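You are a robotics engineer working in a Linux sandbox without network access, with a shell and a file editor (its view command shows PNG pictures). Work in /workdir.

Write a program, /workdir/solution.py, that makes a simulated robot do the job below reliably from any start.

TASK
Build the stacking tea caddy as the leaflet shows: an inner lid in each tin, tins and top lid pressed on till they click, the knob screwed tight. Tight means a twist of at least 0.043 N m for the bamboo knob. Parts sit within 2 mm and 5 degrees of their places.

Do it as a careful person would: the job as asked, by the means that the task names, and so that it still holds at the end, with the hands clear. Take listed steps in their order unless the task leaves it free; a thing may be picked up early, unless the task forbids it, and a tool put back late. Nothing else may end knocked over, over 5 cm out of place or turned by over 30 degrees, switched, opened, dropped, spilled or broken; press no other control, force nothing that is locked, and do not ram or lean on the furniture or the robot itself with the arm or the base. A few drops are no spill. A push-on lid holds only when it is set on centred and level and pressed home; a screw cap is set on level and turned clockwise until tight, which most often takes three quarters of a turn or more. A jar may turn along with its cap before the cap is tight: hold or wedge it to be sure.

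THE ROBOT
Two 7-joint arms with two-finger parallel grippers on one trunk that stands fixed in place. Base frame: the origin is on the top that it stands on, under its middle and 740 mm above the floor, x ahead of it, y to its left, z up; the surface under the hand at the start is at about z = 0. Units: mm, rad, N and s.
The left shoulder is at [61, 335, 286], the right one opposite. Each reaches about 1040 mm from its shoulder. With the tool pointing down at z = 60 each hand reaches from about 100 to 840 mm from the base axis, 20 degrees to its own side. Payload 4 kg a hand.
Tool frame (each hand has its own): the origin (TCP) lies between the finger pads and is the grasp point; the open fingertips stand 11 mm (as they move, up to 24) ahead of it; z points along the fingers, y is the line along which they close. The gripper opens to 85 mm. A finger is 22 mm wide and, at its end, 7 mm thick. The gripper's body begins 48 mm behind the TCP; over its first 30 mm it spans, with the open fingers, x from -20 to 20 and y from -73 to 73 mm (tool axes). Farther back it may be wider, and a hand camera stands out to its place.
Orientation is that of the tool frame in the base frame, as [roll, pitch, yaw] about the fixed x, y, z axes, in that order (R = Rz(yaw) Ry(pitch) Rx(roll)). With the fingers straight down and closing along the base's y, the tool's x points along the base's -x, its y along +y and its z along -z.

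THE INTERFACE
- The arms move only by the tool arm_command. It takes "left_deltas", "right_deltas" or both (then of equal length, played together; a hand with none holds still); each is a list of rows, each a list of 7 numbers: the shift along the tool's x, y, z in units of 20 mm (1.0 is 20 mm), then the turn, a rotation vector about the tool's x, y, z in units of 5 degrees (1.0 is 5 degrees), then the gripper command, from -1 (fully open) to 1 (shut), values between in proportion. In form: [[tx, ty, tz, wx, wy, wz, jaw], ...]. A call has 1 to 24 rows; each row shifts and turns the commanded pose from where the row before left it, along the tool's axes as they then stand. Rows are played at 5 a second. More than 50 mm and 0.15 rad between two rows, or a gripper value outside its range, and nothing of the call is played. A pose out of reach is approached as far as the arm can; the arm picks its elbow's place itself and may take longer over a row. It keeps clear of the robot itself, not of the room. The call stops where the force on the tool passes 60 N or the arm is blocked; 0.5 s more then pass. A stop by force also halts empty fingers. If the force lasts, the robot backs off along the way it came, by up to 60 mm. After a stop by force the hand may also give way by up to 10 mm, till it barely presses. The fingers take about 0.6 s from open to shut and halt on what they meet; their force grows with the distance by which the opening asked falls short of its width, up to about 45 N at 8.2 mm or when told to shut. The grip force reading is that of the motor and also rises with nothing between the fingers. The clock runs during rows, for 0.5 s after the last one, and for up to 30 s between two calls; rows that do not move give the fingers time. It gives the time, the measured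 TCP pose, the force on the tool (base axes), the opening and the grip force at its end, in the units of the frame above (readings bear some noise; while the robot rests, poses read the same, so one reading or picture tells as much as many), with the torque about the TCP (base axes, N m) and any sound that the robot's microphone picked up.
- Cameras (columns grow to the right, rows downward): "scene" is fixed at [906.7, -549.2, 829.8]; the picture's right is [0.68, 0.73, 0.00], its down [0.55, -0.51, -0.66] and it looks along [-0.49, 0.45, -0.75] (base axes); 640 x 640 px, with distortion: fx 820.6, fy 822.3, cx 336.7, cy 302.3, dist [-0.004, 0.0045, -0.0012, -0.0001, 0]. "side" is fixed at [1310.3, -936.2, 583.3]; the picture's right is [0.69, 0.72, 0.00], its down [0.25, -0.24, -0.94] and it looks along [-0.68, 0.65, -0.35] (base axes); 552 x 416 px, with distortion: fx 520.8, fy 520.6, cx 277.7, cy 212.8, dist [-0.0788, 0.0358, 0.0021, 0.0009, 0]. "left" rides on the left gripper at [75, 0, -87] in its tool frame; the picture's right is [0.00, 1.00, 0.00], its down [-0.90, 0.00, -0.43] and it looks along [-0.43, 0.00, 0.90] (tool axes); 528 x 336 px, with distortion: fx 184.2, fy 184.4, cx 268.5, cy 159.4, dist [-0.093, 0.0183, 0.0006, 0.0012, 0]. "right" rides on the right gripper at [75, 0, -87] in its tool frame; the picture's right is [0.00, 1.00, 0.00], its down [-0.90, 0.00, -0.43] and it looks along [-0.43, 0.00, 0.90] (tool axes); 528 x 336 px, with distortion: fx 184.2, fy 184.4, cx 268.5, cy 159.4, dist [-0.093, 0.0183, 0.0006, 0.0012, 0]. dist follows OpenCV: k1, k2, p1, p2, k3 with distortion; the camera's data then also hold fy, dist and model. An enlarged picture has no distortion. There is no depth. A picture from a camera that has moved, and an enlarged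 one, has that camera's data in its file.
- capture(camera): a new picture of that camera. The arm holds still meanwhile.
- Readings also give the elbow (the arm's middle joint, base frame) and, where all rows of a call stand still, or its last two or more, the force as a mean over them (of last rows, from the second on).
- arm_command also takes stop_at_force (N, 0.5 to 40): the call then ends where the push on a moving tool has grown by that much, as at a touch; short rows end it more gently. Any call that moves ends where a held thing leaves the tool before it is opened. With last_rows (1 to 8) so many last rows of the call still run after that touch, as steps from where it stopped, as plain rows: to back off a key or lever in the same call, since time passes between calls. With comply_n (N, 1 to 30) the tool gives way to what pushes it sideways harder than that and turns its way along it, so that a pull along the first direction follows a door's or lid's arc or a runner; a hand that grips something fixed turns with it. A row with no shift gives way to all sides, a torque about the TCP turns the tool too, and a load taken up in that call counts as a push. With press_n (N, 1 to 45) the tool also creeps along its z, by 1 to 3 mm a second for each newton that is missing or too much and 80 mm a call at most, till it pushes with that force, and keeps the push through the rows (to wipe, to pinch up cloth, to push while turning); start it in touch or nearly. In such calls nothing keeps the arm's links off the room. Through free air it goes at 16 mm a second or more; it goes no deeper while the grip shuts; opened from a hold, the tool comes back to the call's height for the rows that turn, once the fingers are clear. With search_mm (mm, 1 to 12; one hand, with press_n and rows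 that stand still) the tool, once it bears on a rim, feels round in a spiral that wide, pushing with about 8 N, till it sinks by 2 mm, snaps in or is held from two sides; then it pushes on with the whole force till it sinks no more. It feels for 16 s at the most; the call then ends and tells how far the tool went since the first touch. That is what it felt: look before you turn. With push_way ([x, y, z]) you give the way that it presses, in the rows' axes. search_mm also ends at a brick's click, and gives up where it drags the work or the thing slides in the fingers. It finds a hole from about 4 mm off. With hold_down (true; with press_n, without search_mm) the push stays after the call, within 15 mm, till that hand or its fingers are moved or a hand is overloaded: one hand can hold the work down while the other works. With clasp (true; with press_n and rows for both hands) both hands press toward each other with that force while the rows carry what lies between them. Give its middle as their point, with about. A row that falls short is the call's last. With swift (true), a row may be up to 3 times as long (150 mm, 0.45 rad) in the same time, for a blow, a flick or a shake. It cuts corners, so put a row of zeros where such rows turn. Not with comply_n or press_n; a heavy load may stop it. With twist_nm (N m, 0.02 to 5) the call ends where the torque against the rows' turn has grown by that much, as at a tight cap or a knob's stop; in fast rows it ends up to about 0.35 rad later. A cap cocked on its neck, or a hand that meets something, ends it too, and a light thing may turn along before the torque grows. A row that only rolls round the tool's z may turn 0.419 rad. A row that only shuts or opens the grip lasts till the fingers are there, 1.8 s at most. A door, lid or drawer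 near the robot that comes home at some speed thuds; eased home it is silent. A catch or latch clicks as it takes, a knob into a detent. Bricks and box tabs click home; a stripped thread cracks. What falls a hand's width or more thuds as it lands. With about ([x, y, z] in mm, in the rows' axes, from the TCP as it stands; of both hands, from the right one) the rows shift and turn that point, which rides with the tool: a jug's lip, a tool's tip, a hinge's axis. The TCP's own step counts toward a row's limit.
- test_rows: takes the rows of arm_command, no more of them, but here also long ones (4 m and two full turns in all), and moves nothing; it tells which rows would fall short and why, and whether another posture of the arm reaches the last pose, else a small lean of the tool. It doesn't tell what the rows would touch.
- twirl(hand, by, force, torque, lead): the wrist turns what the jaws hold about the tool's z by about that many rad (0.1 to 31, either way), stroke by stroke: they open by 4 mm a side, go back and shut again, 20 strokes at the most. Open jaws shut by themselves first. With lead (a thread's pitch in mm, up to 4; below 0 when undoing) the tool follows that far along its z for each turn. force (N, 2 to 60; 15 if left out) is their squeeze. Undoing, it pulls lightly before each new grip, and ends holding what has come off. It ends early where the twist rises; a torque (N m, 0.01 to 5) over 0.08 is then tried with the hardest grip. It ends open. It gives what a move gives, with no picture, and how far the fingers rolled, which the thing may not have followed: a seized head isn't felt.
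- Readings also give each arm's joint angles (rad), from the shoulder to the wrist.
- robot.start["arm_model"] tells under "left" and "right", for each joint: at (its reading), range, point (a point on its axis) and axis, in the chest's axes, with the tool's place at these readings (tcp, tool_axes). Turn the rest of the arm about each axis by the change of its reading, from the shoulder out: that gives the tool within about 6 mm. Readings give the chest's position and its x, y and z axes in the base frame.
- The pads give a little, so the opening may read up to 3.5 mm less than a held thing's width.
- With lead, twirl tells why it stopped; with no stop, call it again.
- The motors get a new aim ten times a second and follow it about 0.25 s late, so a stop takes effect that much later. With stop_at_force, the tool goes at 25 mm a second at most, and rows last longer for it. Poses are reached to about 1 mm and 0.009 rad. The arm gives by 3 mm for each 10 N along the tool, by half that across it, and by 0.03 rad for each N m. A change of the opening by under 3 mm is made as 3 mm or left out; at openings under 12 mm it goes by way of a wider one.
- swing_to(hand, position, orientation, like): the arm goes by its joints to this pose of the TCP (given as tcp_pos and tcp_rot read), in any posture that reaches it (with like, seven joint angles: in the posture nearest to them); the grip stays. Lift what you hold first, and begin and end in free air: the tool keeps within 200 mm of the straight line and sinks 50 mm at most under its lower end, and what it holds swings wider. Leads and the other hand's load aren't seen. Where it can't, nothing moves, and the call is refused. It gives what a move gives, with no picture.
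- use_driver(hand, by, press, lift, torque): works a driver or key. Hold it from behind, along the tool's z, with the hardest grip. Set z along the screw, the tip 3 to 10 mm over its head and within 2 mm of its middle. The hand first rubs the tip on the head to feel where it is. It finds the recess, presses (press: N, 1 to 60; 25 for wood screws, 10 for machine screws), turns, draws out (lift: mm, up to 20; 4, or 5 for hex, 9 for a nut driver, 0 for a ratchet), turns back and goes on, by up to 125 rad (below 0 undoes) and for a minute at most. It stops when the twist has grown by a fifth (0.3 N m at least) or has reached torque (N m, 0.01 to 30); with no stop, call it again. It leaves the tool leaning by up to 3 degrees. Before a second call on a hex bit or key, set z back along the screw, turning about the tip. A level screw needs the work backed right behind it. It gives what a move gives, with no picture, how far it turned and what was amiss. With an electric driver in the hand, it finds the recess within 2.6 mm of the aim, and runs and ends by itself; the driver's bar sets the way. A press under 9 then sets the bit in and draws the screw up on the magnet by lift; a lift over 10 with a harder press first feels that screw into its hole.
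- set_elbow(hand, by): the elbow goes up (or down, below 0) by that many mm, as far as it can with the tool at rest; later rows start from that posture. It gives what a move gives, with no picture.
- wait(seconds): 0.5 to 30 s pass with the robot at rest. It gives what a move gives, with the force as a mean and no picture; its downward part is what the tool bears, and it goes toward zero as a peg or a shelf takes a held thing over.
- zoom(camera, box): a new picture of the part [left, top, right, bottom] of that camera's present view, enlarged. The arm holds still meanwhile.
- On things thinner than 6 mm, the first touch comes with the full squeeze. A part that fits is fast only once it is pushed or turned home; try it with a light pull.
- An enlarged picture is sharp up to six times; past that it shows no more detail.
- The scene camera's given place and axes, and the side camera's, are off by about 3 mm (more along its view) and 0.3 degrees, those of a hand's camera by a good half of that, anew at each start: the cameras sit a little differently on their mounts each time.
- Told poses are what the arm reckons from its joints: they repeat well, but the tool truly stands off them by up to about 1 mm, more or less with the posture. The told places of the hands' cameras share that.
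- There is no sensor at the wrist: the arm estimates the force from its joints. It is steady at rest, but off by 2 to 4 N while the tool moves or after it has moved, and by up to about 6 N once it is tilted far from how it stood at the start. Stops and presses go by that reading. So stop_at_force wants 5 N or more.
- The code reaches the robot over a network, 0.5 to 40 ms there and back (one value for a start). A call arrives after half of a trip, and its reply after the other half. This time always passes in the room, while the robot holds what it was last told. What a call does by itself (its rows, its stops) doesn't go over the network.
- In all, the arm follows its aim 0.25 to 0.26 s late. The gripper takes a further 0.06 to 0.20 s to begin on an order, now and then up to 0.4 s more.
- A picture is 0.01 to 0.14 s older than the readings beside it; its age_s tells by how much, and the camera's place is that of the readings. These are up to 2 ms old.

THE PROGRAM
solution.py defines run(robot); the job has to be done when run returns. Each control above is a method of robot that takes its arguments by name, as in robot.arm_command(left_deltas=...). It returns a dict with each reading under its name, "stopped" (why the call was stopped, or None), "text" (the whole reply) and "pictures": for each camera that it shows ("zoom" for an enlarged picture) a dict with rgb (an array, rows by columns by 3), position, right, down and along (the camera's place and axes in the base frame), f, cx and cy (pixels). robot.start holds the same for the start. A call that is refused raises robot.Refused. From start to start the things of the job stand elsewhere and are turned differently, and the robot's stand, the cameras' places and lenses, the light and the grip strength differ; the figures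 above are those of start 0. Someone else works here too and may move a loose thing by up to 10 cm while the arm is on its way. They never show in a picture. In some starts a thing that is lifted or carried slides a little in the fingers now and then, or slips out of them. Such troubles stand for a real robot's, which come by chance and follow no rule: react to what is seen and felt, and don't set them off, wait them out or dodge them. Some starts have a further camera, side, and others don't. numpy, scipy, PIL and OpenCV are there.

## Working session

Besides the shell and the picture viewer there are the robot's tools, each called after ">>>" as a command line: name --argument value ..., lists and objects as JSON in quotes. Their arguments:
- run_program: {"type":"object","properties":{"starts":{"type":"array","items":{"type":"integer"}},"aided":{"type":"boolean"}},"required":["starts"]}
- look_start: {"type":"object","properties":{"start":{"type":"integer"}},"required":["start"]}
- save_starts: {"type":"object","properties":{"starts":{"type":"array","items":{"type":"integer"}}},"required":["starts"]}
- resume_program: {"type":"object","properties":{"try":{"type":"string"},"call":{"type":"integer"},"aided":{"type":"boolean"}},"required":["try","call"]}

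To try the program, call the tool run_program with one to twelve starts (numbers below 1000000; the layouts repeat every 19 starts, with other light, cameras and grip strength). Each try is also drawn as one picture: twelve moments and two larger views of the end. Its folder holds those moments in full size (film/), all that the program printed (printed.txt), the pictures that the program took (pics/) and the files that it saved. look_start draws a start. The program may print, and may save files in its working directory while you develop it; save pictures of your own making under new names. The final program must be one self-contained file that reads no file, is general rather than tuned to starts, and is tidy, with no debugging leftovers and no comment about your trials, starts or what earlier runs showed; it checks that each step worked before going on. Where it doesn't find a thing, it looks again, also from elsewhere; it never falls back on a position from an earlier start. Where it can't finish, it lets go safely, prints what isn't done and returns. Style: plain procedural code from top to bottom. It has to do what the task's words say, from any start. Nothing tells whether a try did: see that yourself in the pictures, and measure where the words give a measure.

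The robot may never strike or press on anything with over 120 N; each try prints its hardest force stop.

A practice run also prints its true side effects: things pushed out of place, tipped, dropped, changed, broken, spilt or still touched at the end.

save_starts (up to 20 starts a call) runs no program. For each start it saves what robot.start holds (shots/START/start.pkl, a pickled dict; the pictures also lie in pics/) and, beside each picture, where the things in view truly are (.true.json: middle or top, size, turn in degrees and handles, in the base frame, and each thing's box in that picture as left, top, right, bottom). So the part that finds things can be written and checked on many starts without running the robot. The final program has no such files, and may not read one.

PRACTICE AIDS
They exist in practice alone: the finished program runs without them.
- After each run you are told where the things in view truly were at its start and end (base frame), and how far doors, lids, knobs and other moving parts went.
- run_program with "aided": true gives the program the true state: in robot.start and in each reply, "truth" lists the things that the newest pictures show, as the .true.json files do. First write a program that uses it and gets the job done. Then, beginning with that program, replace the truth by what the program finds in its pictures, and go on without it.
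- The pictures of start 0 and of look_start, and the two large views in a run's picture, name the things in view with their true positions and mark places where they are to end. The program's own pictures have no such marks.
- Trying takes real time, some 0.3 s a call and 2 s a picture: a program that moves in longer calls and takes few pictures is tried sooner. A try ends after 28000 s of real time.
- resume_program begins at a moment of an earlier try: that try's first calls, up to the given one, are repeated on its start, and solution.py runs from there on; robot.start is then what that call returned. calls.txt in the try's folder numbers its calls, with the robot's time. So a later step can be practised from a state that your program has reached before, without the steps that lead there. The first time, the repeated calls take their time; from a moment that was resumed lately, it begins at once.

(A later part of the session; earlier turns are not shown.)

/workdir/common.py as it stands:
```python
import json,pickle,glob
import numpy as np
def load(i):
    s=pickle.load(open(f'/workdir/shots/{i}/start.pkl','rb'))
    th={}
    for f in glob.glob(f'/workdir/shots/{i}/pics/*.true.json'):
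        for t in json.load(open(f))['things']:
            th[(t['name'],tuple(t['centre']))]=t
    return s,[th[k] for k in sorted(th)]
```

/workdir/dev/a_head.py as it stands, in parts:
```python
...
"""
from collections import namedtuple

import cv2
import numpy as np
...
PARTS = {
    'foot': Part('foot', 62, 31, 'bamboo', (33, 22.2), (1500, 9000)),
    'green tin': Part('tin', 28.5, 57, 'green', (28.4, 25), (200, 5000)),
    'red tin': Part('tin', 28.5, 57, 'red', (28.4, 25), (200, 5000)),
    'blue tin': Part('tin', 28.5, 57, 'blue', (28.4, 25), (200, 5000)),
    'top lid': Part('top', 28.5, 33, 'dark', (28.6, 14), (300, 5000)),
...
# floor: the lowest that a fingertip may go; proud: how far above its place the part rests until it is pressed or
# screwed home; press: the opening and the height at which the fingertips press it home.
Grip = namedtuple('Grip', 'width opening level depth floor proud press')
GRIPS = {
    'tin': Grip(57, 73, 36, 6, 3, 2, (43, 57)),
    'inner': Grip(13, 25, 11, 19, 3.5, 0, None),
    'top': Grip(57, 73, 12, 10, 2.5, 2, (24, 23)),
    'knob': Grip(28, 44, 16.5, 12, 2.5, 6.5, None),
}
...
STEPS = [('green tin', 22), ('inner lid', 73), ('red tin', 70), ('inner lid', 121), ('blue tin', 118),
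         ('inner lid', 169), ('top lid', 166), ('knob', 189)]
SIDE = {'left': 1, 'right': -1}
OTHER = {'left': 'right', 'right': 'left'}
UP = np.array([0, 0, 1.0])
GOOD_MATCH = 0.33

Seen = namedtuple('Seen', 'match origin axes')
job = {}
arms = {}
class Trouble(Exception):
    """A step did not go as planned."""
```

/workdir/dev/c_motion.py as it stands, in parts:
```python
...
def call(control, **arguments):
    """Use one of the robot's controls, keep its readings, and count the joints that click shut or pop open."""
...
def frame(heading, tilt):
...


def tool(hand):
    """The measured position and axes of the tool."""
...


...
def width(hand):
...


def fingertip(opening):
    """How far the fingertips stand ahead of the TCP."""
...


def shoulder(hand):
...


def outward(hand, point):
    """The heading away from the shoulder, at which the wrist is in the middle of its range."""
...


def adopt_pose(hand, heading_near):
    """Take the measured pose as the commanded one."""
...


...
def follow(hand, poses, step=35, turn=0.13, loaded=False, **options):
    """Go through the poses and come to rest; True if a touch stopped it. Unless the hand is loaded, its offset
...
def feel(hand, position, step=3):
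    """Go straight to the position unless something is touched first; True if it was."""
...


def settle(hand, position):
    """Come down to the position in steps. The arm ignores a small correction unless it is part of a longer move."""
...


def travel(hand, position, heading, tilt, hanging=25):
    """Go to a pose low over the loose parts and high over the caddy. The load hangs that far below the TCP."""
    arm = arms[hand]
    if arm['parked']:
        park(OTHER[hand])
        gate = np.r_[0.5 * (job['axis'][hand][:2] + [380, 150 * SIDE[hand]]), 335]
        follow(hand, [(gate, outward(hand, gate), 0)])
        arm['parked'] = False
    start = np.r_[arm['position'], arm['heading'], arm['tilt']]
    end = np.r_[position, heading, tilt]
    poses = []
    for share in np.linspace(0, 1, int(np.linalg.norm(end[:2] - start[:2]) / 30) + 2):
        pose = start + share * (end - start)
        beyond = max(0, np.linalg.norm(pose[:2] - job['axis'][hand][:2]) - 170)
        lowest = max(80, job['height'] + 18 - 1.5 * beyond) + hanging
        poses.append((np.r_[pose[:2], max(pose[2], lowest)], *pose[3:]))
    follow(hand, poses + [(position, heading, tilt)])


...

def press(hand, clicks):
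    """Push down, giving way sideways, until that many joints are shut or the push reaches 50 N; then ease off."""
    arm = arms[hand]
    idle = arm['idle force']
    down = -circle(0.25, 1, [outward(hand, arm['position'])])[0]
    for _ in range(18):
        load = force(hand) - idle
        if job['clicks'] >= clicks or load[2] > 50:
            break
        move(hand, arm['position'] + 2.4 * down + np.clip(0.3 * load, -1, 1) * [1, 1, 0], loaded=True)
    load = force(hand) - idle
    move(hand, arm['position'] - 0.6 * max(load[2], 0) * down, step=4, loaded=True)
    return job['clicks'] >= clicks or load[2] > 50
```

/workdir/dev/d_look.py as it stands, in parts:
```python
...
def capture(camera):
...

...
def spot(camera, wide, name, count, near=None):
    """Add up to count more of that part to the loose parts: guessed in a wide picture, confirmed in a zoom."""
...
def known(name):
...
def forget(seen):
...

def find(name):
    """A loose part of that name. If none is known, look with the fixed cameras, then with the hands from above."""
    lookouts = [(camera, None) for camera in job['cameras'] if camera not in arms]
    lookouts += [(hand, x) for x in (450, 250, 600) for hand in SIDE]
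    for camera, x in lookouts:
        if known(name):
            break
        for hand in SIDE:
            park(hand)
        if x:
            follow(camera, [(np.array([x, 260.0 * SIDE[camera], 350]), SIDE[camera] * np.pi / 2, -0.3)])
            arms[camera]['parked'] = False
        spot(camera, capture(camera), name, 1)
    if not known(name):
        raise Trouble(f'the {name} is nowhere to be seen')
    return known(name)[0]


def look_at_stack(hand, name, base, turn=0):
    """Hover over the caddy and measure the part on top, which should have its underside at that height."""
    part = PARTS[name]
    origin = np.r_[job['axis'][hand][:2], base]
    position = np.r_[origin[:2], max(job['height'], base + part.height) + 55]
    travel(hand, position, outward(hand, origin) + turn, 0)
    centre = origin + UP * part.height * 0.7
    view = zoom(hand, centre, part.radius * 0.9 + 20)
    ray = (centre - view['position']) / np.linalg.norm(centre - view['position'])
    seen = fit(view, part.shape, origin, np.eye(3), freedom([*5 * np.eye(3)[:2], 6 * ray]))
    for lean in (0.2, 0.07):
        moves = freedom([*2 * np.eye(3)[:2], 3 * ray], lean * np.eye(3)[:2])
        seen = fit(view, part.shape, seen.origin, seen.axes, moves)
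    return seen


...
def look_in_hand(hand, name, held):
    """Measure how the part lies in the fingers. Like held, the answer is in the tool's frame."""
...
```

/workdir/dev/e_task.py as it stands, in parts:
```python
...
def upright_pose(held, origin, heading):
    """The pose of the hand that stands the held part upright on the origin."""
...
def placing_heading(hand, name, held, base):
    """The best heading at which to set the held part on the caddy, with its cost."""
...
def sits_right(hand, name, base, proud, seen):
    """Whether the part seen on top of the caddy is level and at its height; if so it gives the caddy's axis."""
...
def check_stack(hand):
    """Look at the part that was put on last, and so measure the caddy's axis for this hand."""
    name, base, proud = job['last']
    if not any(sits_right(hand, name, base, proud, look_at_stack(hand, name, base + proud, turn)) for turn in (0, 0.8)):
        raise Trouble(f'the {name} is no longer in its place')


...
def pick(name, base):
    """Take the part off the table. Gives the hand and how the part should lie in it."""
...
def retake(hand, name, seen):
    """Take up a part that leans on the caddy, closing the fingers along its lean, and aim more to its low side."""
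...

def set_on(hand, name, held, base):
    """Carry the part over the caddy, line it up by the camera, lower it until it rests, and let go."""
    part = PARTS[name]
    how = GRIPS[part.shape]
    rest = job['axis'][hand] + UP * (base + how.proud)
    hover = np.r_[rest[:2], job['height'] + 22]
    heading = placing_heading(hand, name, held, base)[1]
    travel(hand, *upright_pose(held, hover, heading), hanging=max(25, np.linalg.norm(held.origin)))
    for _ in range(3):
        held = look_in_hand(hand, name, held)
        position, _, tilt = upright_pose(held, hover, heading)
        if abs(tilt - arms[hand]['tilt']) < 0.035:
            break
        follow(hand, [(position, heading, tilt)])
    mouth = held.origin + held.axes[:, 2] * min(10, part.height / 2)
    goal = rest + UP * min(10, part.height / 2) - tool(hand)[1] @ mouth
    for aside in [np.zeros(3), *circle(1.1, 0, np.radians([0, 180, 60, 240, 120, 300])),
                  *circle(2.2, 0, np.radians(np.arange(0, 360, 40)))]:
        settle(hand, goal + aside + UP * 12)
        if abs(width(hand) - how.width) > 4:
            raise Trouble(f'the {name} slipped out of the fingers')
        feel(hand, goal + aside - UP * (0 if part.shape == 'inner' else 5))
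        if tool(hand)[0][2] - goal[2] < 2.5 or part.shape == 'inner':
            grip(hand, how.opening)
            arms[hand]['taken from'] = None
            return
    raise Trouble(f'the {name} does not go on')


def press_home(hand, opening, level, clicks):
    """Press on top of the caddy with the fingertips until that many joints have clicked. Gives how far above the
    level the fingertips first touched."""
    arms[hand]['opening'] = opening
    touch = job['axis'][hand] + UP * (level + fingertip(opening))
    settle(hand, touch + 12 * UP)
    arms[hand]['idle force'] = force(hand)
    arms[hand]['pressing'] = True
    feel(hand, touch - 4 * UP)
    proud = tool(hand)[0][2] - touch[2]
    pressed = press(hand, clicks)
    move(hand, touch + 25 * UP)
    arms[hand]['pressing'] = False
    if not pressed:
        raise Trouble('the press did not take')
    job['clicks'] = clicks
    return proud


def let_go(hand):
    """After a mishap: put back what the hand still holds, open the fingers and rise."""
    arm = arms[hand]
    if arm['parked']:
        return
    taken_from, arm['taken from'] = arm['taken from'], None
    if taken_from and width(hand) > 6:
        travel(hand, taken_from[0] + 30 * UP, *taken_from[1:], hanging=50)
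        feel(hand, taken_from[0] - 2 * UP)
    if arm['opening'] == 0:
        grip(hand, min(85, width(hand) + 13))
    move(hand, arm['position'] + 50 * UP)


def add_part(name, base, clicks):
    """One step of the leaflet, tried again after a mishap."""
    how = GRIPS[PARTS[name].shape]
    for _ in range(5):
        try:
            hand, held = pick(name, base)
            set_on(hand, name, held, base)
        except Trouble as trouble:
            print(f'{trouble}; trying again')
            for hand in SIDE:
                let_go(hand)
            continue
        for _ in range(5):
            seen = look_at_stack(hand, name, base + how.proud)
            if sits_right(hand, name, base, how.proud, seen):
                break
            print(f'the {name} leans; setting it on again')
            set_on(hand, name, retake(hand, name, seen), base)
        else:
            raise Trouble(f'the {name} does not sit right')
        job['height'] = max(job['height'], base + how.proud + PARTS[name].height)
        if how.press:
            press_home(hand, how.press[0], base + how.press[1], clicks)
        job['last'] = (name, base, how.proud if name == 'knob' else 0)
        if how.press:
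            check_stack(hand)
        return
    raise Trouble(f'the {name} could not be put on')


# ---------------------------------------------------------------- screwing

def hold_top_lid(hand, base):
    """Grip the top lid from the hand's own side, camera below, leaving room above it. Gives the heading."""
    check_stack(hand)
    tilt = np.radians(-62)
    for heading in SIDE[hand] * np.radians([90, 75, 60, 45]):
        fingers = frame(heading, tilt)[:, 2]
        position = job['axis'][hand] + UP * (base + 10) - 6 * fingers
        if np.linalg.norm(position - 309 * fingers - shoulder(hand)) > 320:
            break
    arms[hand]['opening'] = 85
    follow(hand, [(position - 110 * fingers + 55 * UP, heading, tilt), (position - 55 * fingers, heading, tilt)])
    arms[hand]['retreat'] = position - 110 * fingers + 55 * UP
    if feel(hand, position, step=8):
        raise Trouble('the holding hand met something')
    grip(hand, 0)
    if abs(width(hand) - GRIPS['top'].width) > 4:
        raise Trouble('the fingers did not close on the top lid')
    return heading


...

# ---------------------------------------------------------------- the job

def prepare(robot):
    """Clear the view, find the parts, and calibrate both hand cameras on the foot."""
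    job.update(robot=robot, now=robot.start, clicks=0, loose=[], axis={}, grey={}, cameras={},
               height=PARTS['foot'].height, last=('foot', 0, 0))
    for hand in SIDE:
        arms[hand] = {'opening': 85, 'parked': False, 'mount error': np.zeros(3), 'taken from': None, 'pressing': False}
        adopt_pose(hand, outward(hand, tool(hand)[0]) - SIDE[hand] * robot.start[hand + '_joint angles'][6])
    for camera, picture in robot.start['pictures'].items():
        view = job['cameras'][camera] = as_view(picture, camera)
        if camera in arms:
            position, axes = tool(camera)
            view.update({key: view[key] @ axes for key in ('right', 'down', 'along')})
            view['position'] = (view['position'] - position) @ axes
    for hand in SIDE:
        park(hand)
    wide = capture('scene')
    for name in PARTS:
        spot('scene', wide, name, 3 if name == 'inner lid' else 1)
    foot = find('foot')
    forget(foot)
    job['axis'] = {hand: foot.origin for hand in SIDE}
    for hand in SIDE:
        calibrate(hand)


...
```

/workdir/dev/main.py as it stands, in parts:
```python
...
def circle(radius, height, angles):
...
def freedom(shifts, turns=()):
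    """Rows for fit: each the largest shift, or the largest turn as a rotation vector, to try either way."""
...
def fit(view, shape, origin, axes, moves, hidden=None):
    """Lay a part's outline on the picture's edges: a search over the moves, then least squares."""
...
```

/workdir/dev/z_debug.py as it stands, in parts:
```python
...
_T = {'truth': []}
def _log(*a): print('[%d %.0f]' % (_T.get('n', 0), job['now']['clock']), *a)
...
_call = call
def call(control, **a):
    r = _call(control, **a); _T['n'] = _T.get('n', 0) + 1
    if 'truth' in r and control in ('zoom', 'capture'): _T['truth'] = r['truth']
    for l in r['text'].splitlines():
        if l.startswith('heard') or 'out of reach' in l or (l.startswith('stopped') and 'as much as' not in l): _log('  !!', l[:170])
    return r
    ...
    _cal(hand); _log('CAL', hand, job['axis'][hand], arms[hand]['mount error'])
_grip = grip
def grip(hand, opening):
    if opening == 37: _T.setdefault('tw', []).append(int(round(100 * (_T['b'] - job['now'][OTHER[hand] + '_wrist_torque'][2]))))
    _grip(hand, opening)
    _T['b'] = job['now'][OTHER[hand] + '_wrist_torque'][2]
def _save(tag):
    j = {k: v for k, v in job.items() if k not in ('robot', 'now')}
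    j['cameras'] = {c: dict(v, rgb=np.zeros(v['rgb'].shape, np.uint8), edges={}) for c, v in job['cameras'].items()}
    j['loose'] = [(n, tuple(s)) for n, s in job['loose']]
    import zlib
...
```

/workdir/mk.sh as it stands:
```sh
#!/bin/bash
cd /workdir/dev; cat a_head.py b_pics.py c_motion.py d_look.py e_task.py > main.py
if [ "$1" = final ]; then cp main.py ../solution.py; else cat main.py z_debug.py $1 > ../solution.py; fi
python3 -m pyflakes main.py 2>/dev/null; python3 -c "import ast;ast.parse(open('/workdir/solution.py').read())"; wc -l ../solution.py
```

```bash
cd /workdir; cat $(ls -d runs/*_start9* | tail -1)/printed.txt | cut -c1-170; python3 dev/mont.py /tmp/m.png 2 1 $(ls runs/031_start2/pics/*scene.png | sed -n 2,2p) $(ls runs/031_start2/pics/*scene.png | sed -n 3,3p)
```

```text
[219 336]   stack right knob m 0.62 [519.6 -99.3  -0.3] tilt 0.6 err [-0.3 -0.3 -0.3] tilt 0
[225 352]   stack left knob m 0.57 [ 519.  -100.     0.5] tilt 0.6 err [-0.9 -1.   0.5] tilt 0
hold -0.03 -0.01  0.01  0.01  turn  0.16  0.09  0.08  0.14  F [ 0.5 -1.1  0.2] [ 0.2 -1.3  0.3] [ 0.6 -1.2  0.3] [ 519.6 -104.6  178.5]
hold  0.03  0.00  0.02  0.03  turn -0.06 -0.06  0.07  0.06  F [ 0.5 -1.1  0.4] [ 0.1 -1.1  0.3] [ 0.5 -1.1  0.2] [ 519.6 -104.6  178.5]
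hold  0.03  0.00  0.00  0.00  turn  0.02  0.05  0.02  0.06  F [ 0.7 -1.   0.3] [ 0.1 -0.7  0.3] [ 0.5 -0.6  0.3] [ 519.6 -104.6  178.5]
hold -0.02 -0.03  0.02  0.01  turn  0.05  0.00  0.14  0.14  F [ 0.4 -1.   0.3] [-0.1 -0.8  0.1] [ 0.3 -0.7  0.2] [ 519.5 -104.5  178.6]
hold  0.02  0.07  0.07  0.07  turn -0.01 -0.04 -0.02  0.04  F [ 0.7 -0.9  0.1] [ 0.7 -1.3 -0. ] [ 1.  -1.  -0.2] [ 519.5 -104.4  178.6]
hold  0.07  0.09  0.07  0.08  turn  0.04 -0.04 -0.04  0.04  F [ 0.9 -0.3 -0.2] [0.4 0.5 0.1] [0.6 0.5 0.1] [ 519.5 -104.4  178.6]
hold  0.09  0.05  0.07  0.09  turn -0.03 -0.02  0.25  0.19  F [0.7 0.1 0.1] [ 1.1 -0.4  0.1] [ 1.1 -0.3  0.3] [ 519.5 -104.4  178.6]
hold  0.09  0.09  0.11  0.12  turn  0.00  0.02 -0.03  0.03  F [ 0.7 -0.1  0.4] [ 0.6 -0.1 -0.1] [ 0.9 -0.1 -0.1] [ 519.5 -104.4  178.6]
hold  0.09  0.09  0.03  0.01  turn  0.17  0.18 -0.04 -0.12  F [ 0.5 -0.5 -0.2] [-0.1 -0.8 -0.7] [ 0.  -0.9 -0.7] [ 519.5 -104.4  178.6]
hold  0.02 -0.05 -0.04 -0.05  turn  0.06  0.04  0.21  0.20  F [ 0.  -1.2 -0.7] [-0.2 -1.9 -0.8] [ 0.1 -1.4 -0.8] [ 519.5 -104.4  178.6]
hold -0.04 -0.12 -0.13 -0.11  turn -0.03 -0.01  0.12  0.06  F [-0.2 -1.2 -0.8] [-0.4 -1.1 -0.9] [-0.3 -1.  -1. ] [ 519.5 -104.4  178.6]
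hold -0.09 -0.10 -0.10 -0.10  turn -0.09 -0.07  0.04  0.02  F [-0.5 -1.  -0.7] [-0.2 -1.  -0.8] [-0.2 -0.9 -0.7] [ 519.4 -104.4  178.6]
hold -0.10 -0.11 -0.14 -0.15  turn  0.01  0.05 -0.04  0.01  F [-0.4 -1.1 -0.6] [-0.7 -1.  -0.5] [-0.4 -0.9 -0.5] [ 519.5 -104.5  178.6]
hold -0.15 -0.11 -0.12 -0.14  turn  0.04  0.06  0.20  0.25  F [-0.6 -0.9 -0.3] [-0.9 -0.8  0.2] [-0.5 -0.9  0.1] [ 519.5 -104.5  178.6]
hold -0.16 -0.13 -0.13 -0.12  turn -0.02 -0.08  0.09  0.23  F [-0.7 -1.2  0.1] [-0.7 -1.  -0. ] [-0.5 -1.  -0. ] [ 519.4 -104.4  178.6]
hold -0.14 -0.16 -0.15 -0.14  turn  0.19  0.20  0.13  0.14  F [-0.7 -1.1  0.1] [-0.8 -0.9  0. ] [-0.7 -0.9  0.1] [ 519.5 -104.4  178.6]
hold -0.13 -0.15 -0.16 -0.14  turn  0.06  0.08 -0.01  0.13  F [-0.5 -0.9  0.1] [-0.6 -0.9  0. ] [-0.4 -0.9  0.1] [ 519.5 -104.4  178.6]
hold -0.13 -0.09 -0.09 -0.10  turn -0.03  0.01  0.12  0.16  F [-0.5 -0.9  0.4] [-0.7 -0.8  0.1] [-0.4 -0.8  0.2] [ 519.5 -104.4  178.6]
hold -0.09 -0.05 -0.06 -0.08  turn -0.08 -0.13  0.08  0.01  F [-0.2 -0.8  0.3] [-0.8 -0.4  0.1] [-0.4 -0.4  0.1] [ 519.5 -104.5  178.6]
hold -0.10 -0.06 -0.08 -0.07  turn  0.14  0.10  0.06  0.03  F [ 0.1 -1.  -0.1] [-0.3 -1.7 -0.2] [ 0.2 -1.1 -0.2] [ 519.5 -104.4  178.6]
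hold -0.09 -0.07 -0.08 -0.09  turn  0.12  0.14 -0.03 -0.06  F [ 0.3 -1.  -0.1] [ 0.2 -0.9 -0.1] [ 0.3 -0.9 -0.2] [ 519.5 -104.5  178.6]
hold -0.10 -0.10 -0.09 -0.07  turn -0.05 -0.05  0.09  0.06  F [ 0.2 -1.2  0.1] [-0.1 -1.2  0. ] [ 0.1 -1.2  0. ] [ 519.5 -104.5  178.6]
hold -0.09 -0.06 -0.06 -0.02  turn  0.01  0.02  0.03  0.03  F [ 0.2 -1.4  0.2] [ 0.1 -2.1  0.7] [ 0.4 -1.7  0.5] [ 519.5 -104.5  178.6]
hold -0.03 -0.02 -0.02 -0.03  turn  0.08  0.05  0.13  0.23  F [ 0.1 -1.5  0.7] [ 0.  -1.2  0.6] [ 0.2 -1.2  0.6] [ 519.5 -104.5  178.6]
hold -0.01  0.03  0.01 -0.01  turn  0.04  0.04  0.18  0.24  F [ 0.2 -1.2  0.4] [ 0.3 -1.5  0.2] [ 0.5 -1.3  0.2] [ 519.5 -104.4  178.6]
hold  0.01  0.01  0.02  0.01  turn  0.19  0.21  0.08  0.01  F [ 0.5 -1.   0.3] [ 0.4 -0.9  0.1] [ 0.4 -0.6  0.5] [ 519.5 -104.5  178.6]
hold  0.00  0.00  0.02 -0.01  turn  0.04  0.04  0.11  0.12  F [ 0.  -0.6  0.9] [-0.2 -0.6  0.9] [ 0.1 -0.6  0.9] [ 519.4 -104.4  178.6]
hold  0.01  0.02  0.00  0.00  turn  0.06  0.04 -0.01  0.14  F [ 0.1 -0.8  0.8] [-0.1 -0.8  0.6] [ 0.1 -0.8  0.6] [ 519.5 -104.4  178.6]
hold -0.01 -0.01 -0.01 -0.01  turn  0.05  0.03  0.02  0.08  F [ 0.1 -0.8  0.7] [-0.  -0.7  0.6] [ 0.1 -0.7  0.6] [ 519.5 -104.4  178.6]
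hold -0.03 -0.04 -0.04 -0.04  turn  0.09  0.07  0.12  0.17  F [-0.3 -0.8  0.8] [-0.6 -0.8  0.8] [-0.3 -0.7  0.8] [ 519.4 -104.4  178.6]
hold -0.04 -0.04 -0.05 -0.04  turn  0.13  0.10  0.10  0.03  F [-0.3 -0.4  0.7] [-0.3 -0.2  0.6] [-0.1 -0.3  0.6] [ 519.5 -104.4  178.6]
hold -0.03 -0.04 -0.05 -0.06  turn  0.24  0.27  0.06  0.04  F [-0.4 -0.3  0.7] [-0.5 -0.5  0.4] [-0.2 -0.5  0.4] [ 519.5 -104.4  178.6]
hold -0.05 -0.05 -0.05 -0.03  turn -0.01 -0.07  0.19  0.08  F [ 0.  -0.7  0.5] [ 0.1 -1.2  0.6] [ 0.4 -1.   0.5] [ 519.5 -104.4  178.6]
hold -0.01  0.01 -0.05 -0.02  turn  0.04  0.02 -0.04  0.04  F [ 0.3 -0.6  0.6] [-0.4 -0.7  0.8] [-0.  -0.8  0.8] [ 519.5 -104.4  178.6]
hold -0.05 -0.02 -0.01  0.00  turn  0.04  0.07  0.17  0.17  F [-0.  -0.9  1. ] [-0.2 -0.5  1.1] [ 0.1 -0.6  1.1] [ 519.5 -104.4  178.6]
hold -0.01  0.07  0.05  0.08  turn  0.09  0.12 -0.01  0.05  F [-0.1 -0.6  1.4] [-0.  -0.4  1.3] [ 0.3 -0.6  1.3] [ 519.3 -104.6  178.6]
hold  0.05  0.07  0.04  0.05  turn  0.11  0.06  0.10  0.00  F [ 0.  -0.5  1.3] [-0.2  0.1  0.7] [0.2 0.1 0.6] [ 519.3 -104.6  178.6]
hold  0.05  0.02  0.02  0.02  turn  0.06  0.06  0.05  0.08  F [ 0.2 -0.   0.5] [0.1 0.  0.2] [ 0.3 -0.1  0.3] [ 519.3 -104.6  178.6]
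hold  0.02  0.03  0.02  0.02  turn  0.11  0.07  0.07 -0.01  F [0.  0.  0.3] [-0.3  0.1  0.2] [-0.1  0.1  0.3] [ 519.2 -104.6  178.6]
hold  0.02 -0.02 -0.01 -0.01  turn  0.03 -0.01  0.22  0.18  F [-0.2 -0.1  0.3] [-0.4 -0.9  0.1] [-0.1 -0.4  0.1] [ 519.5 -104.6  178.7]
hold -0.02  0.03  0.01  0.03  turn  0.04  0.00 -0.04  0.04  F [ 0.1 -0.1  0.3] [0.2 0.  0.2] [0.5 0.  0.1] [ 519.5 -104.6  178.7]
hold  0.01  0.05  0.03  0.01  turn  0.28  0.27  0.15  0.16  F [ 0.7 -0.   0.3] [-0.1  0.4  0.6] [0.2 0.4 0.5] [ 519.5 -104.6  178.7]
hold  0.01  0.01  0.01  0.01  turn -0.05 -0.05  0.03  0.13  F [0.1 0.1 0.6] [-0.2  0.1  0.4] [0.1 0.1 0.4] [ 519.5 -104.6  178.7]
hold  0.01  0.08  0.08  0.08  turn  0.05  0.08  0.02  0.04  F [0.4 0.2 0.4] [0.4 0.3 0.3] [0.6 0.3 0.3] [ 519.5 -104.6  178.7]
hold  0.08  0.12  0.11  0.10  turn  0.20  0.19  0.04  0.17  F [0.8 0.3 0.5] [0.7 0.3 0.4] [0.9 0.2 0.5] [ 519.5 -104.6  178.7]
hold  0.12  0.12  0.11  0.09  turn  0.24  0.23  0.05  0.08  F [0.9 0.4 0.5] [0.6 0.6 0.5] [0.8 0.6 0.5] [ 519.5 -104.6  178.7]
hold  0.09  0.07  0.07  0.06  turn -0.06  0.00  0.06  0.11  F [0.5 0.3 0.9] [0.1 0.3 0.9] [0.5 0.3 0.9] [ 519.5 -104.6  178.7]
hold  0.05  0.04  0.03  0.03  turn  0.00  0.06  0.11  0.06  F [0.4 0.2 1.1] [-0.1  0.2  0.9] [0.2 0.1 0.8] [ 519.5 -104.6  178.7]
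hold  0.03  0.03  0.09  0.10  turn  0.02 -0.01  0.05  0.04  F [ 0.3 -0.3  0.6] [ 0.5 -0.6  0.5] [ 0.8 -0.7  0.5] [ 519.5 -104.6  178.7]
hold  0.07  0.06  0.04  0.07  turn  0.12  0.12 -0.02  0.10  F [ 0.7 -0.9  0.6] [ 0.2 -0.9  0.5] [ 0.5 -0.8  0.5] [ 519.5 -104.6  178.7]
hold  0.04  0.11  0.09  0.08  turn -0.07 -0.06  0.09  0.09  F [ 0.3 -0.6  0.8] [ 0.5 -0.6  0.6] [ 0.7 -0.6  0.6] [ 519.5 -104.6  178.7]
hold  0.09  0.12  0.11  0.11  turn  0.03  0.00  0.08  0.16  F [ 0.7 -0.7  0.8] [ 0.2 -0.4  0.7] [ 0.6 -0.5  0.8] [ 519.5 -104.6  178.7]
hold  0.08  0.07  0.03  0.02  turn  0.04  0.04  0.14  0.17  F [ 0.6 -0.5  1. ] [-0.3 -0.2  0.5] [ 0.1 -0.3  0.6] [ 519.5 -104.6  178.7]
hold  0.03 -0.01 -0.31  0.02  turn  0.00  0.02  0.47  0.03  F [-0.2 -0.   0.8] [-1.   0.1  0.5] [0.1 0.4 0.5] [ 519.6 -104.5  178.7]
hold  0.02  0.04 -0.20  0.07  turn  0.11  0.07  0.39 -0.06  F [0.6 0.7 0.5] [-0.2  0.4  0.2] [ 0.5  0.3 -0.2] [ 519.7 -104.8  178.7]
[458 716]   stack right knob m 0.66 [520.  -99.7  -1.8] tilt 0.3 err [-0.9 -0.7 -0.3] tilt 0
```

View /tmp/m.png

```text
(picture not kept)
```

```bash
cd /workdir; python3 - <<'E'
from common import load
import numpy as np
np.set_printoptions(precision=2,suppress=True,linewidth=200)
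for i in range(19):
    s=load(i); s=s[0] if isinstance(s,tuple) else s
    P=s['pictures']
    print(i,*[(c,np.round(P[c]['position']).astype(int).tolist(),round(P[c]['f'])) for c in P if c in('scene','side')], s['left_tcp_pos'],s['right_tcp_pos'],s['left_elbow'],s['right_elbow'])
E
cat dev/kin.py
```

```text
0 ('scene', [907, -549, 830], 821) ('side', [1310, -936, 583], 521) [439.7, 133.1, 260.6] [457.2, -294.1, 309.1] [211.0, 320.1, 679.0] [227.1, -509.1, 628.0]
1 ('scene', [-238, -208, 639], 601) ('side', [1461, -565, 602], 521) [446.7, 110.2, 260.6] [476.1, -261.5, 308.9] [229.0, 313.8, 671.0] [247.0, -476.8, 633.0]
2 ('scene', [-139, -381, 685], 849) ('side', [1190, -505, 452], 479) [431.5, 157.9, 272.9] [489.1, -238.1, 289.3] [207.1, 354.1, 679.9] [246.8, -433.0, 649.1]
3 ('scene', [42, -347, 840], 641) ('side', [1204, -337, 504], 481) [423.3, 180.0, 352.8] [476.4, -262.0, 342.0] [157.9, 346.2, 694.9] [228.2, -456.1, 651.0]
4 ('scene', [1003, 355, 744], 700) ('side', [1588, 142, 489], 521) [455.6, 296.9, 265.1] [440.7, -131.0, 281.5] [218.0, 492.0, 640.9] [215.0, -333.2, 676.8]
5 ('scene', [-145, -198, 738], 554) ('side', [1296, -519, 426], 521) [541.7, 45.3, 330.6] [426.8, -336.4, 293.7] [291.9, 235.8, 624.0] [214.0, -568.0, 597.0]
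6 ('scene', [1015, -292, 851], 573) ('side', [1580, -620, 417], 521) [540.1, 58.7, 302.8] [498.9, -335.6, 244.1] [303.1, 265.1, 622.9] [227.8, -210.1, 653.1]
7 ('scene', [1345, -326, 964], 856) ('side', [1394, -828, 390], 521) [430.3, 161.4, 304.2] [497.3, -219.7, 301.9] [190.0, 350.0, 685.9] [259.1, -423.9, 644.0]
8 ('scene', [-287, -548, 1090], 890) ('side', [-30, 804, 355], 521) [433.3, 152.9, 316.1] [482.8, -250.4, 255.9] [175.1, 320.0, 690.9] [261.1, -464.1, 630.9]
9 ('scene', [1231, -375, 699], 730) ('side', [1989, -686, 748], 521) [436.7, 142.5, 307.8] [554.7, -408.2, 254.5] [191.0, 327.1, 685.9] [290.0, -252.9, 630.0]
10 ('scene', [973, -349, 811], 658) ('side', [-329, -260, 515], 480) [425.0, 174.8, 333.3] [465.2, -281.5, 268.8] [185.0, 372.9, 686.1] [254.9, -514.0, 609.9]
11 ('scene', [1491, -445, 850], 795) ('side', [2324, -860, 1013], 521) [437.4, 141.7, 299.6] [374.2, -267.3, 325.1] [205.9, 342.1, 680.0] [179.9, -513.9, 645.0]
12 ('scene', [893, -455, 751], 789) ('side', [-682, -326, 641], 521) [437.4, 141.1, 322.5] [418.3, -190.9, 338.2] [203.0, 344.9, 681.0] [163.2, -370.0, 692.0]
13 ('scene', [1236, -288, 1088], 885) ('side', [1117, -568, 440], 470) [411.1, 205.6, 270.2] [496.4, -222.3, 288.4] [159.0, 353.9, 694.0] [260.0, -425.2, 642.9]
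14 ('scene', [1029, 44, 939], 597) ('side', [1636, 173, 676], 521) [431.9, 157.4, 294.4] [519.4, -339.8, 258.9] [191.0, 343.0, 685.2] [252.0, -187.2, 632.0]
15 ('scene', [1323, -464, 832], 883) ('side', [-378, -218, 398], 520) [441.9, 127.1, 290.9] [460.9, -288.2, 256.7] [206.2, 319.1, 680.1] [256.9, -525.0, 603.0]
16 ('scene', [1110, 423, 668], 596) ('side', [1991, 467, 561], 521) [415.1, 198.6, 349.4] [438.0, -140.0, 293.9] [143.1, 350.8, 698.0] [203.2, -333.9, 681.9]
17 ('scene', [1180, -646, 601], 614) ('side', [1730, -1223, 625], 521) [449.5, 97.4, 306.8] [470.5, -272.5, 310.6] [214.0, 298.1, 676.1] [239.0, -486.9, 633.1]
18 ('scene', [23, -338, 787], 631) ('side', [1134, -387, 455], 481) [466.5, 278.9, 329.5] [488.0, -239.0, 279.9] [199.9, 445.2, 666.0] [242.1, -424.9, 653.0]
import numpy as np, pickle
from scipy.spatial.transform import Rotation as Rot
np.set_printoptions(precision=3,suppress=True,linewidth=150)
def down(yaw=0,tilt=0):
    return Rot.from_euler('z',yaw).as_matrix()@Rot.from_euler('y',-tilt).as_matrix()@np.diag([-1.,1,-1])
def fk(m,chest,q):
    R=np.eye(3);t=np.array(chest,float);P=[];A=[]
    for a,p,d in zip(np.array(m['axis']),np.array(m['point']),np.array(q)-m['at']):
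        P.append(R@p+t);A.append(R@a)
        Rj=Rot.from_rotvec(a/np.linalg.norm(a)*d).as_matrix()
        t=t+R@(p-Rj@p);R=R@Rj
    return R@m['tcp']+t,R@np.array(m['tool_axes']).T,np.array(P),np.array(A)
if __name__=='__main__':
  for st in (0,14):
    s=pickle.load(open(f'../shots/{st}/start.pkl','rb'))
    for h in ('left','right'):
        m=s['arm_model'][h]
        for q in ([0,0.4,0,1.5,0,1.2416,0],[0,0.4,0,1.5,0,1.2416,1.0],[0.5,0.4,0,1.5,0,1.2416,0],[0,0,0,0,0,0,0]):
            p,R,P,A=fk(m,s['chest position'],q)
            print(st,h,q,p,'z',R[:,2],'yaw',np.arctan2(-R[1,0],-R[0,0]).round(3))
    print(P)
```

```bash
cd /workdir; python3 - <<'E'
p='dev/c_motion.py';s=open(p).read()
a=s.index('def travel'); b=s.index('def press(')
s=s[:a]+'''def gate(hand):
    """The pose high beside the caddy by which the hand comes to the work and leaves it."""
    position = np.r_[0.5 * (job['axis'][hand][:2] + [380, 150 * SIDE[hand]]), 335]
    return position, outward(hand, position), 0


def travel(hand, position, heading, tilt, hanging=25):
    """Go to a pose low over the loose parts and high over the caddy. The load hangs that far below the TCP."""
    arm = arms[hand]
    if arm['parked']:
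        park(OTHER[hand])
        arm['parked'] = False
        follow(hand, [gate(hand)])
    start = np.r_[arm['position'], arm['heading'], arm['tilt']]
    end = np.r_[position, heading, tilt]
    poses = []
    for share in np.linspace(0, 1, int(np.linalg.norm(end[:2] - start[:2]) / 30) + 2):
        pose = start + share * (end - start)
        beyond = max(0, np.linalg.norm(pose[:2] - job['axis'][hand][:2]) - 170)
        lowest = max(80, job['height'] + 18 - 1.5 * beyond) + hanging
        poses.append((np.r_[pose[:2], max(pose[2], lowest)], *pose[3:]))
    follow(hand, poses + [(position, heading, tilt)])


def park(hand):
    """Take the hand up and out to its own side, clear of the work, and bring its arm back to the usual posture."""
    arm = arms[hand]
    if arm['parked']:
        return
    if arm['position'][2] < 330 and job['axis']:
        travel(hand, *gate(hand))
    position = np.array([290, 550.0 * SIDE[hand], 390])
    heading = outward(hand, position)
    follow(hand, [(np.r_[arm['position'][:2], max(arm['position'][2], 335)], arm['heading'], arm['tilt']),
                  (position, heading, 0)])
    arm['parked'] = True
    if np.abs(job['now'][hand + '_joint angles'] - USUAL_POSTURE).max() > 0.4:
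        call('swing_to', hand=hand, position=position.tolist(), like=USUAL_POSTURE.tolist(),
             orientation=Rotation.from_matrix(frame(heading, 0)).as_euler('xyz').tolist())
        adopt_pose(hand, heading)


'''+s[b:]
open(p,'w').write(s)

p='dev/a_head.py';s=open(p).read()
s=s.replace("GOOD_MATCH = 0.33\n","USUAL_POSTURE = np.array([-0.76, 0, 0, 1.57, 0, 1.57, 0])\nGOOD_MATCH = 0.33\n")
open(p,'w').write(s)

p='dev/d_look.py';s=open(p).read()
s=s.replace("""    for lean in (0.2, 0.07):
        moves = freedom([*2 * np.eye(3)[:2], 3 * ray], lean * np.eye(3)[:2])
        seen = fit(view, part.shape, seen.origin, seen.axes, moves)
    return seen
""","""    return fit(view, part.shape, seen.origin, seen.axes, freedom([*2 * np.eye(3)[:2], 3 * ray], 0.1 * np.eye(3)[:2]))
""")
a=s.index('def find'); b=s.index('def look_at_stack')
s=s[:a]+'''def survey(wanted):
    """Look for the parts still to be put on until the wanted ones are known: with the fixed cameras, then with
    the hands from above."""
    lookouts = [(camera, None) for camera in job['cameras'] if camera not in arms]
    lookouts += [(hand, x) for x in (450, 250, 620) for hand in SIDE]
    for camera, x in lookouts:
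        if all(len(known(name)) >= wanted.count(name) for name in wanted):
            break
        for hand in SIDE:
            park(hand)
        if x:
            arms[camera].update(parked=False, opening=85)
            follow(camera, [(np.array([x, 260.0 * SIDE[camera], 350]), SIDE[camera] * np.pi / 2, -0.3)])
        wide = capture(camera)
        for name in PARTS:
            if len(known(name)) < job['to fetch'].count(name):
                spot(camera, wide, name, job['to fetch'].count(name) - len(known(name)))


def find(name):
    survey([name])
    if not known(name):
        raise Trouble(f'the {name} is nowhere to be seen')
    return known(name)[0]


'''+s[b:]
open(p,'w').write(s)

p='dev/e_task.py';s=open(p).read()
a=s.index('def set_on'); b=s.index('def press_home')
s=s[:a]+'''def line_up(hand, name, held, base):
    """Hover with the part upright over the caddy, going by the camera. Gives how the part lies in the fingers."""
    hover = np.r_[job['axis'][hand][:2], job['height'] + 22]
    heading = placing_heading(hand, name, held, base)[1]
    for _ in range(3):
        travel(hand, *upright_pose(held, hover, heading), hanging=np.linalg.norm(held.origin))
        held = look_in_hand(hand, name, held)
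        if abs(upright_pose(held, hover, heading)[2] - arms[hand]['tilt']) < 0.035:
            break
    return held


def set_on(hand, name, held, base):
    """Lower the part onto the caddy until it rests, and let go. If it lands on a rim, aim a little aside."""
    how = GRIPS[PARTS[name].shape]
    for aside in [np.zeros(3), *circle(1.1, 0, np.radians([0, 180, 60, 240, 120, 300])),
                  *circle(2.2, 0, np.radians(np.arange(0, 360, 40)))]:
        held = line_up(hand, name, held, base)
        mouth = tool(hand)[1] @ (held.origin + 8 * held.axes[:, 2])
        goal = job['axis'][hand] + UP * (base + how.proud + 8) - mouth + aside
        settle(hand, goal + 12 * UP)
        if abs(width(hand) - how.width) > 4:
            raise Trouble(f'the {name} slipped out of the fingers')
        feel(hand, goal - how.push * UP)
        if not how.push or tool(hand)[0][2] - goal[2] < 2.5:
            grip(hand, how.opening)
            arms[hand]['taken from'] = None
            return
    raise Trouble(f'the {name} does not go on')


'''+s[b:]
a=s.index('def add_part'); b=s.index('# ---------------------------------------------------------------- screwing')
s=s[:a]+'''def add_part(name, base, clicks):
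    """One step of the leaflet. After each try the caddy is looked at; a leaning or lost part is taken again."""
    how = GRIPS[PARTS[name].shape]
    leaning = None
    for _ in range(8):
        try:
            hand, held = (hand, retake(hand, name, leaning)) if leaning else pick(name, base)
            set_on(hand, name, held, base)
        except Trouble as trouble:
            print(f'{name}: {trouble}')
            hand = min(SIDE, key=lambda side: arms[side]['parked'])
            let_go(hand)
        seen = look_at_stack(hand, name, base + how.proud)
        leaning = seen if seen.match > SURE_MATCH else None
        if leaning and sits_right(hand, name, base, how.proud, seen):
            break
    else:
        raise Trouble(f'the {name} could not be put on')
    job['to fetch'].remove(name)
    job['height'] = max(job['height'], base + how.proud + PARTS[name].height)
    job['last'] = (name, base, how.proud)
    if how.press:
        press_home(hand, how.press[0], base + how.press[1], clicks)
        job['last'] = (name, base, 0)
        check_stack(hand)


'''+s[b:]
a=s.index('def hold_top_lid'); b=s.index('# ---------------------------------------------------------------- the job')
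s=s[:a]+'''def holding_pose(hand, base):
    """A grip on the top lid from the hand's own side, with the camera below, that leaves room above the knob."""
    tilt = np.radians(-62)
    for heading in SIDE[hand] * np.radians([90, 75, 60, 45]):
        fingers = frame(heading, tilt)[:, 2]
        position = job['axis'][hand] + UP * (base + 10) - 6 * fingers
        if np.linalg.norm(position - 309 * fingers - shoulder(hand)) > 320:
            break
    return position, heading, tilt


def turn_knob(turner, heading, base):
    """Turn the knob clockwise in short strokes, until both wrists feel the twist with which the fingers slip."""
    how, holder = GRIPS['knob'], OTHER[turner]

    def twist():
        return (job['now'][turner + '_wrist_torque'][2] - job['now'][holder + '_wrist_torque'][2]) / 2

    check_stack(turner)
    position = job['axis'][turner] + UP * (base + 13 + fingertip(how.width))
    follow(turner, [(arms[turner]['position'], heading + 0.35, 0)])
    if feel(turner, position + 13 * UP, step=8):
        raise Trouble('the turning hand met something')
    settle(turner, position)
    twists = [0] * 5
    for _ in range(80):
        grip(turner, how.width - 4.5)
        if abs(width(turner) - how.width) > 3.5:
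            raise Trouble('the fingers did not close on the knob')
        follow(turner, [(position - 2 * UP, heading - 0.35, 0)], turn=0.14, loaded=True)
        loaded = twist()
        grip(turner, how.width + 9)
        twists = twists[1:] + [loaded - twist()]
        if np.median(twists) > TIGHT:
            return
        follow(turner, [(position, heading + 0.35, 0)], turn=0.14, loaded=True)
    raise Trouble('the knob did not come tight')


def screw_knob(lid_base, knob_base):
    """One hand holds the top lid while the other turns the knob; both let go whatever happens. Gives the holder."""
    holder = 'left' if job['axis']['left'][1] > 0 else 'right'
    turner = OTHER[holder]
    check_stack(holder)
    position, heading, tilt = holding_pose(holder, lid_base)
    back = -55 * frame(heading, tilt)[:, 2]
    arms[holder]['opening'] = 85
    follow(holder, [(position + 2 * back + 55 * UP, heading, tilt), (position + back, heading, tilt)])
    try:
        if feel(holder, position, step=8):
            raise Trouble('the holding hand met something')
        grip(holder, 0)
        if abs(width(holder) - GRIPS['top'].width) > 4:
            raise Trouble('the fingers did not close on the top lid')
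        arms[turner].update(opening=GRIPS['knob'].opening, parked=False)
        follow(turner, [gate(turner)])
        turn_knob(turner, heading, knob_base)
    finally:
        with suppress(Trouble):
            let_go(turner)
            park(turner)
        grip(holder, 85)
        follow(holder, [(position + back, heading, tilt), (position + 2 * back + 55 * UP, heading, tilt),
                        (position + 2 * back + 85 * UP, heading, 0)])
    return holder


'''+s[b:]
s=s.replace("""    if arm['opening'] == 0:
        grip(hand, min(85, width(hand) + 13))
""","""    if arm['opening'] < width(hand) + 1:
        grip(hand, min(85, width(hand) + 13))
""")
a=s.index("    for hand in SIDE:\n        park(hand)\n    wide = capture('scene')")
s=s[:a]+'''    survey(job['to fetch'])
    foot = find('foot')
    forget(foot)
    job['to fetch'].remove('foot')
    job['axis'] = {hand: foot.origin for hand in SIDE}
    for hand in SIDE:
        calibrate(hand)


def run(robot):
    to_do = [f'put on the {name}' for name, _ in STEPS] + ['screw the knob tight']
    try:
        prepare(robot)
        clicks = 0
        for name, base in STEPS:
            clicks += GRIPS[PARTS[name].shape].press is not None
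            add_part(name, base, clicks)
            to_do.pop(0)
        tighten(STEPS[-2][1], STEPS[-1][1], clicks)
        print('The caddy is built.')
    except Trouble as trouble:
        print(f'Stopped: {trouble}. Not done: {", ".join(to_do)}.')
        for hand in SIDE:
            with suppress(Trouble):
                let_go(hand)
    for hand in SIDE:
        with suppress(Trouble):
            park(hand)
'''
s=s.replace('''# ---------------------------------------------------------------- the job
''','''def tighten(lid_base, knob_base, clicks):
    """Screw the knob on, then feel that it is down on the lid, and press shut any joint that has popped open."""
    for _ in range(3):
        try:
            hand = screw_knob(lid_base, knob_base)
        except Trouble as trouble:
            print(f'knob: {trouble}')
            for hand in SIDE:
                park(hand)
            continue
        check_stack(hand)
        if press_home(hand, 14, knob_base + PARTS['knob'].height, clicks) < 2:
            return
    raise Trouble('the knob could not be screwed tight')


# ---------------------------------------------------------------- the job
''')
s=s.replace("""               height=PARTS['foot'].height, last=('foot', 0, 0))
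""","""               height=PARTS['foot'].height, last=('foot', 0, 0))
    job['to fetch'] = ['foot'] + [name for name, _ in STEPS]
""")
s=s.replace("""    if not any(sits_right(hand, name, base, proud, look_at_stack(hand, name, base + proud, turn)) for turn in (0, 0.8)):
""","""    looks = (look_at_stack(hand, name, base + proud / 2, turn) for turn in (0, 0.6, -0.6))
    if not any(sits_right(hand, name, base, proud, seen) for seen in looks):
""")
open(p,'w').write(s)

p='dev/a_head.py';s=open(p).read()
s=s.replace("from collections import namedtuple\n","from collections import namedtuple\nfrom contextlib import suppress\n")
s=s.replace("GOOD_MATCH = 0.33\n","GOOD_MATCH, SURE_MATCH = 0.33, 0.42\nTIGHT = 0.08  # N m: the 0.043 that the knob needs, and a margin for the noise of the readings\n")
s=s.replace("""# screwed home; press: the opening and the height at which the fingertips press it home.
Grip = namedtuple('Grip', 'width opening level depth floor proud press')""","""# screwed home; push: how far the hand aims past that, to feel it rest (an inner lid would only tip in the fingers);
# press: the opening and the height at which the fingertips press it home.
Grip = namedtuple('Grip', 'width opening level depth floor proud push press')""")
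s=s.replace("3, 2, (43","3, 2, 5, (43").replace("3.5, 0, None","3.5, 0, 0, None").replace("2.5, 2, (24","2.5, 2, 5, (24").replace("6.5, None","6.5, 5, None")
open(p,'w').write(s)

p='dev/z_debug.py';s=open(p).read()
a=s.index('_grip = grip'); b=s.index('def _save')
s=s[:a]+'''_grip = grip
def grip(hand, opening):
    tw = lambda: (job['now'][hand + '_wrist_torque'][2] - job['now'][OTHER[hand] + '_wrist_torque'][2]) / 2
    b = tw(); _grip(hand, opening)
    if opening == 37: _T.setdefault('tw', []).append(int(round(100 * (b - tw()))))
'''+s[b:]
s=s.replace("""    r = _call(control, **a); _T['n'] = _T.get('n', 0) + 1
""","""    if control == 'swing_to': _log('  swing', a['hand'], job['now'][a['hand'] + '_joint angles'])
    r = _call(control, **a); _T['n'] = _T.get('n', 0) + 1
    if control == 'capture': _log('capture', a['camera'])
""")
open(p,'w').write(s)
E
cat > dev/x3.py <<'E'

def calibrate(hand): 
    print('KNOWN', sorted(n for n,_ in job['loose'])); raise Trouble('x')
_sv = survey
def survey(w):
    job['cameras']={c:v for c,v in job['cameras'].items() if c in arms}
    _sv(w)
E
./mk.sh x3.py
```

```text
1067 ../solution.py
```

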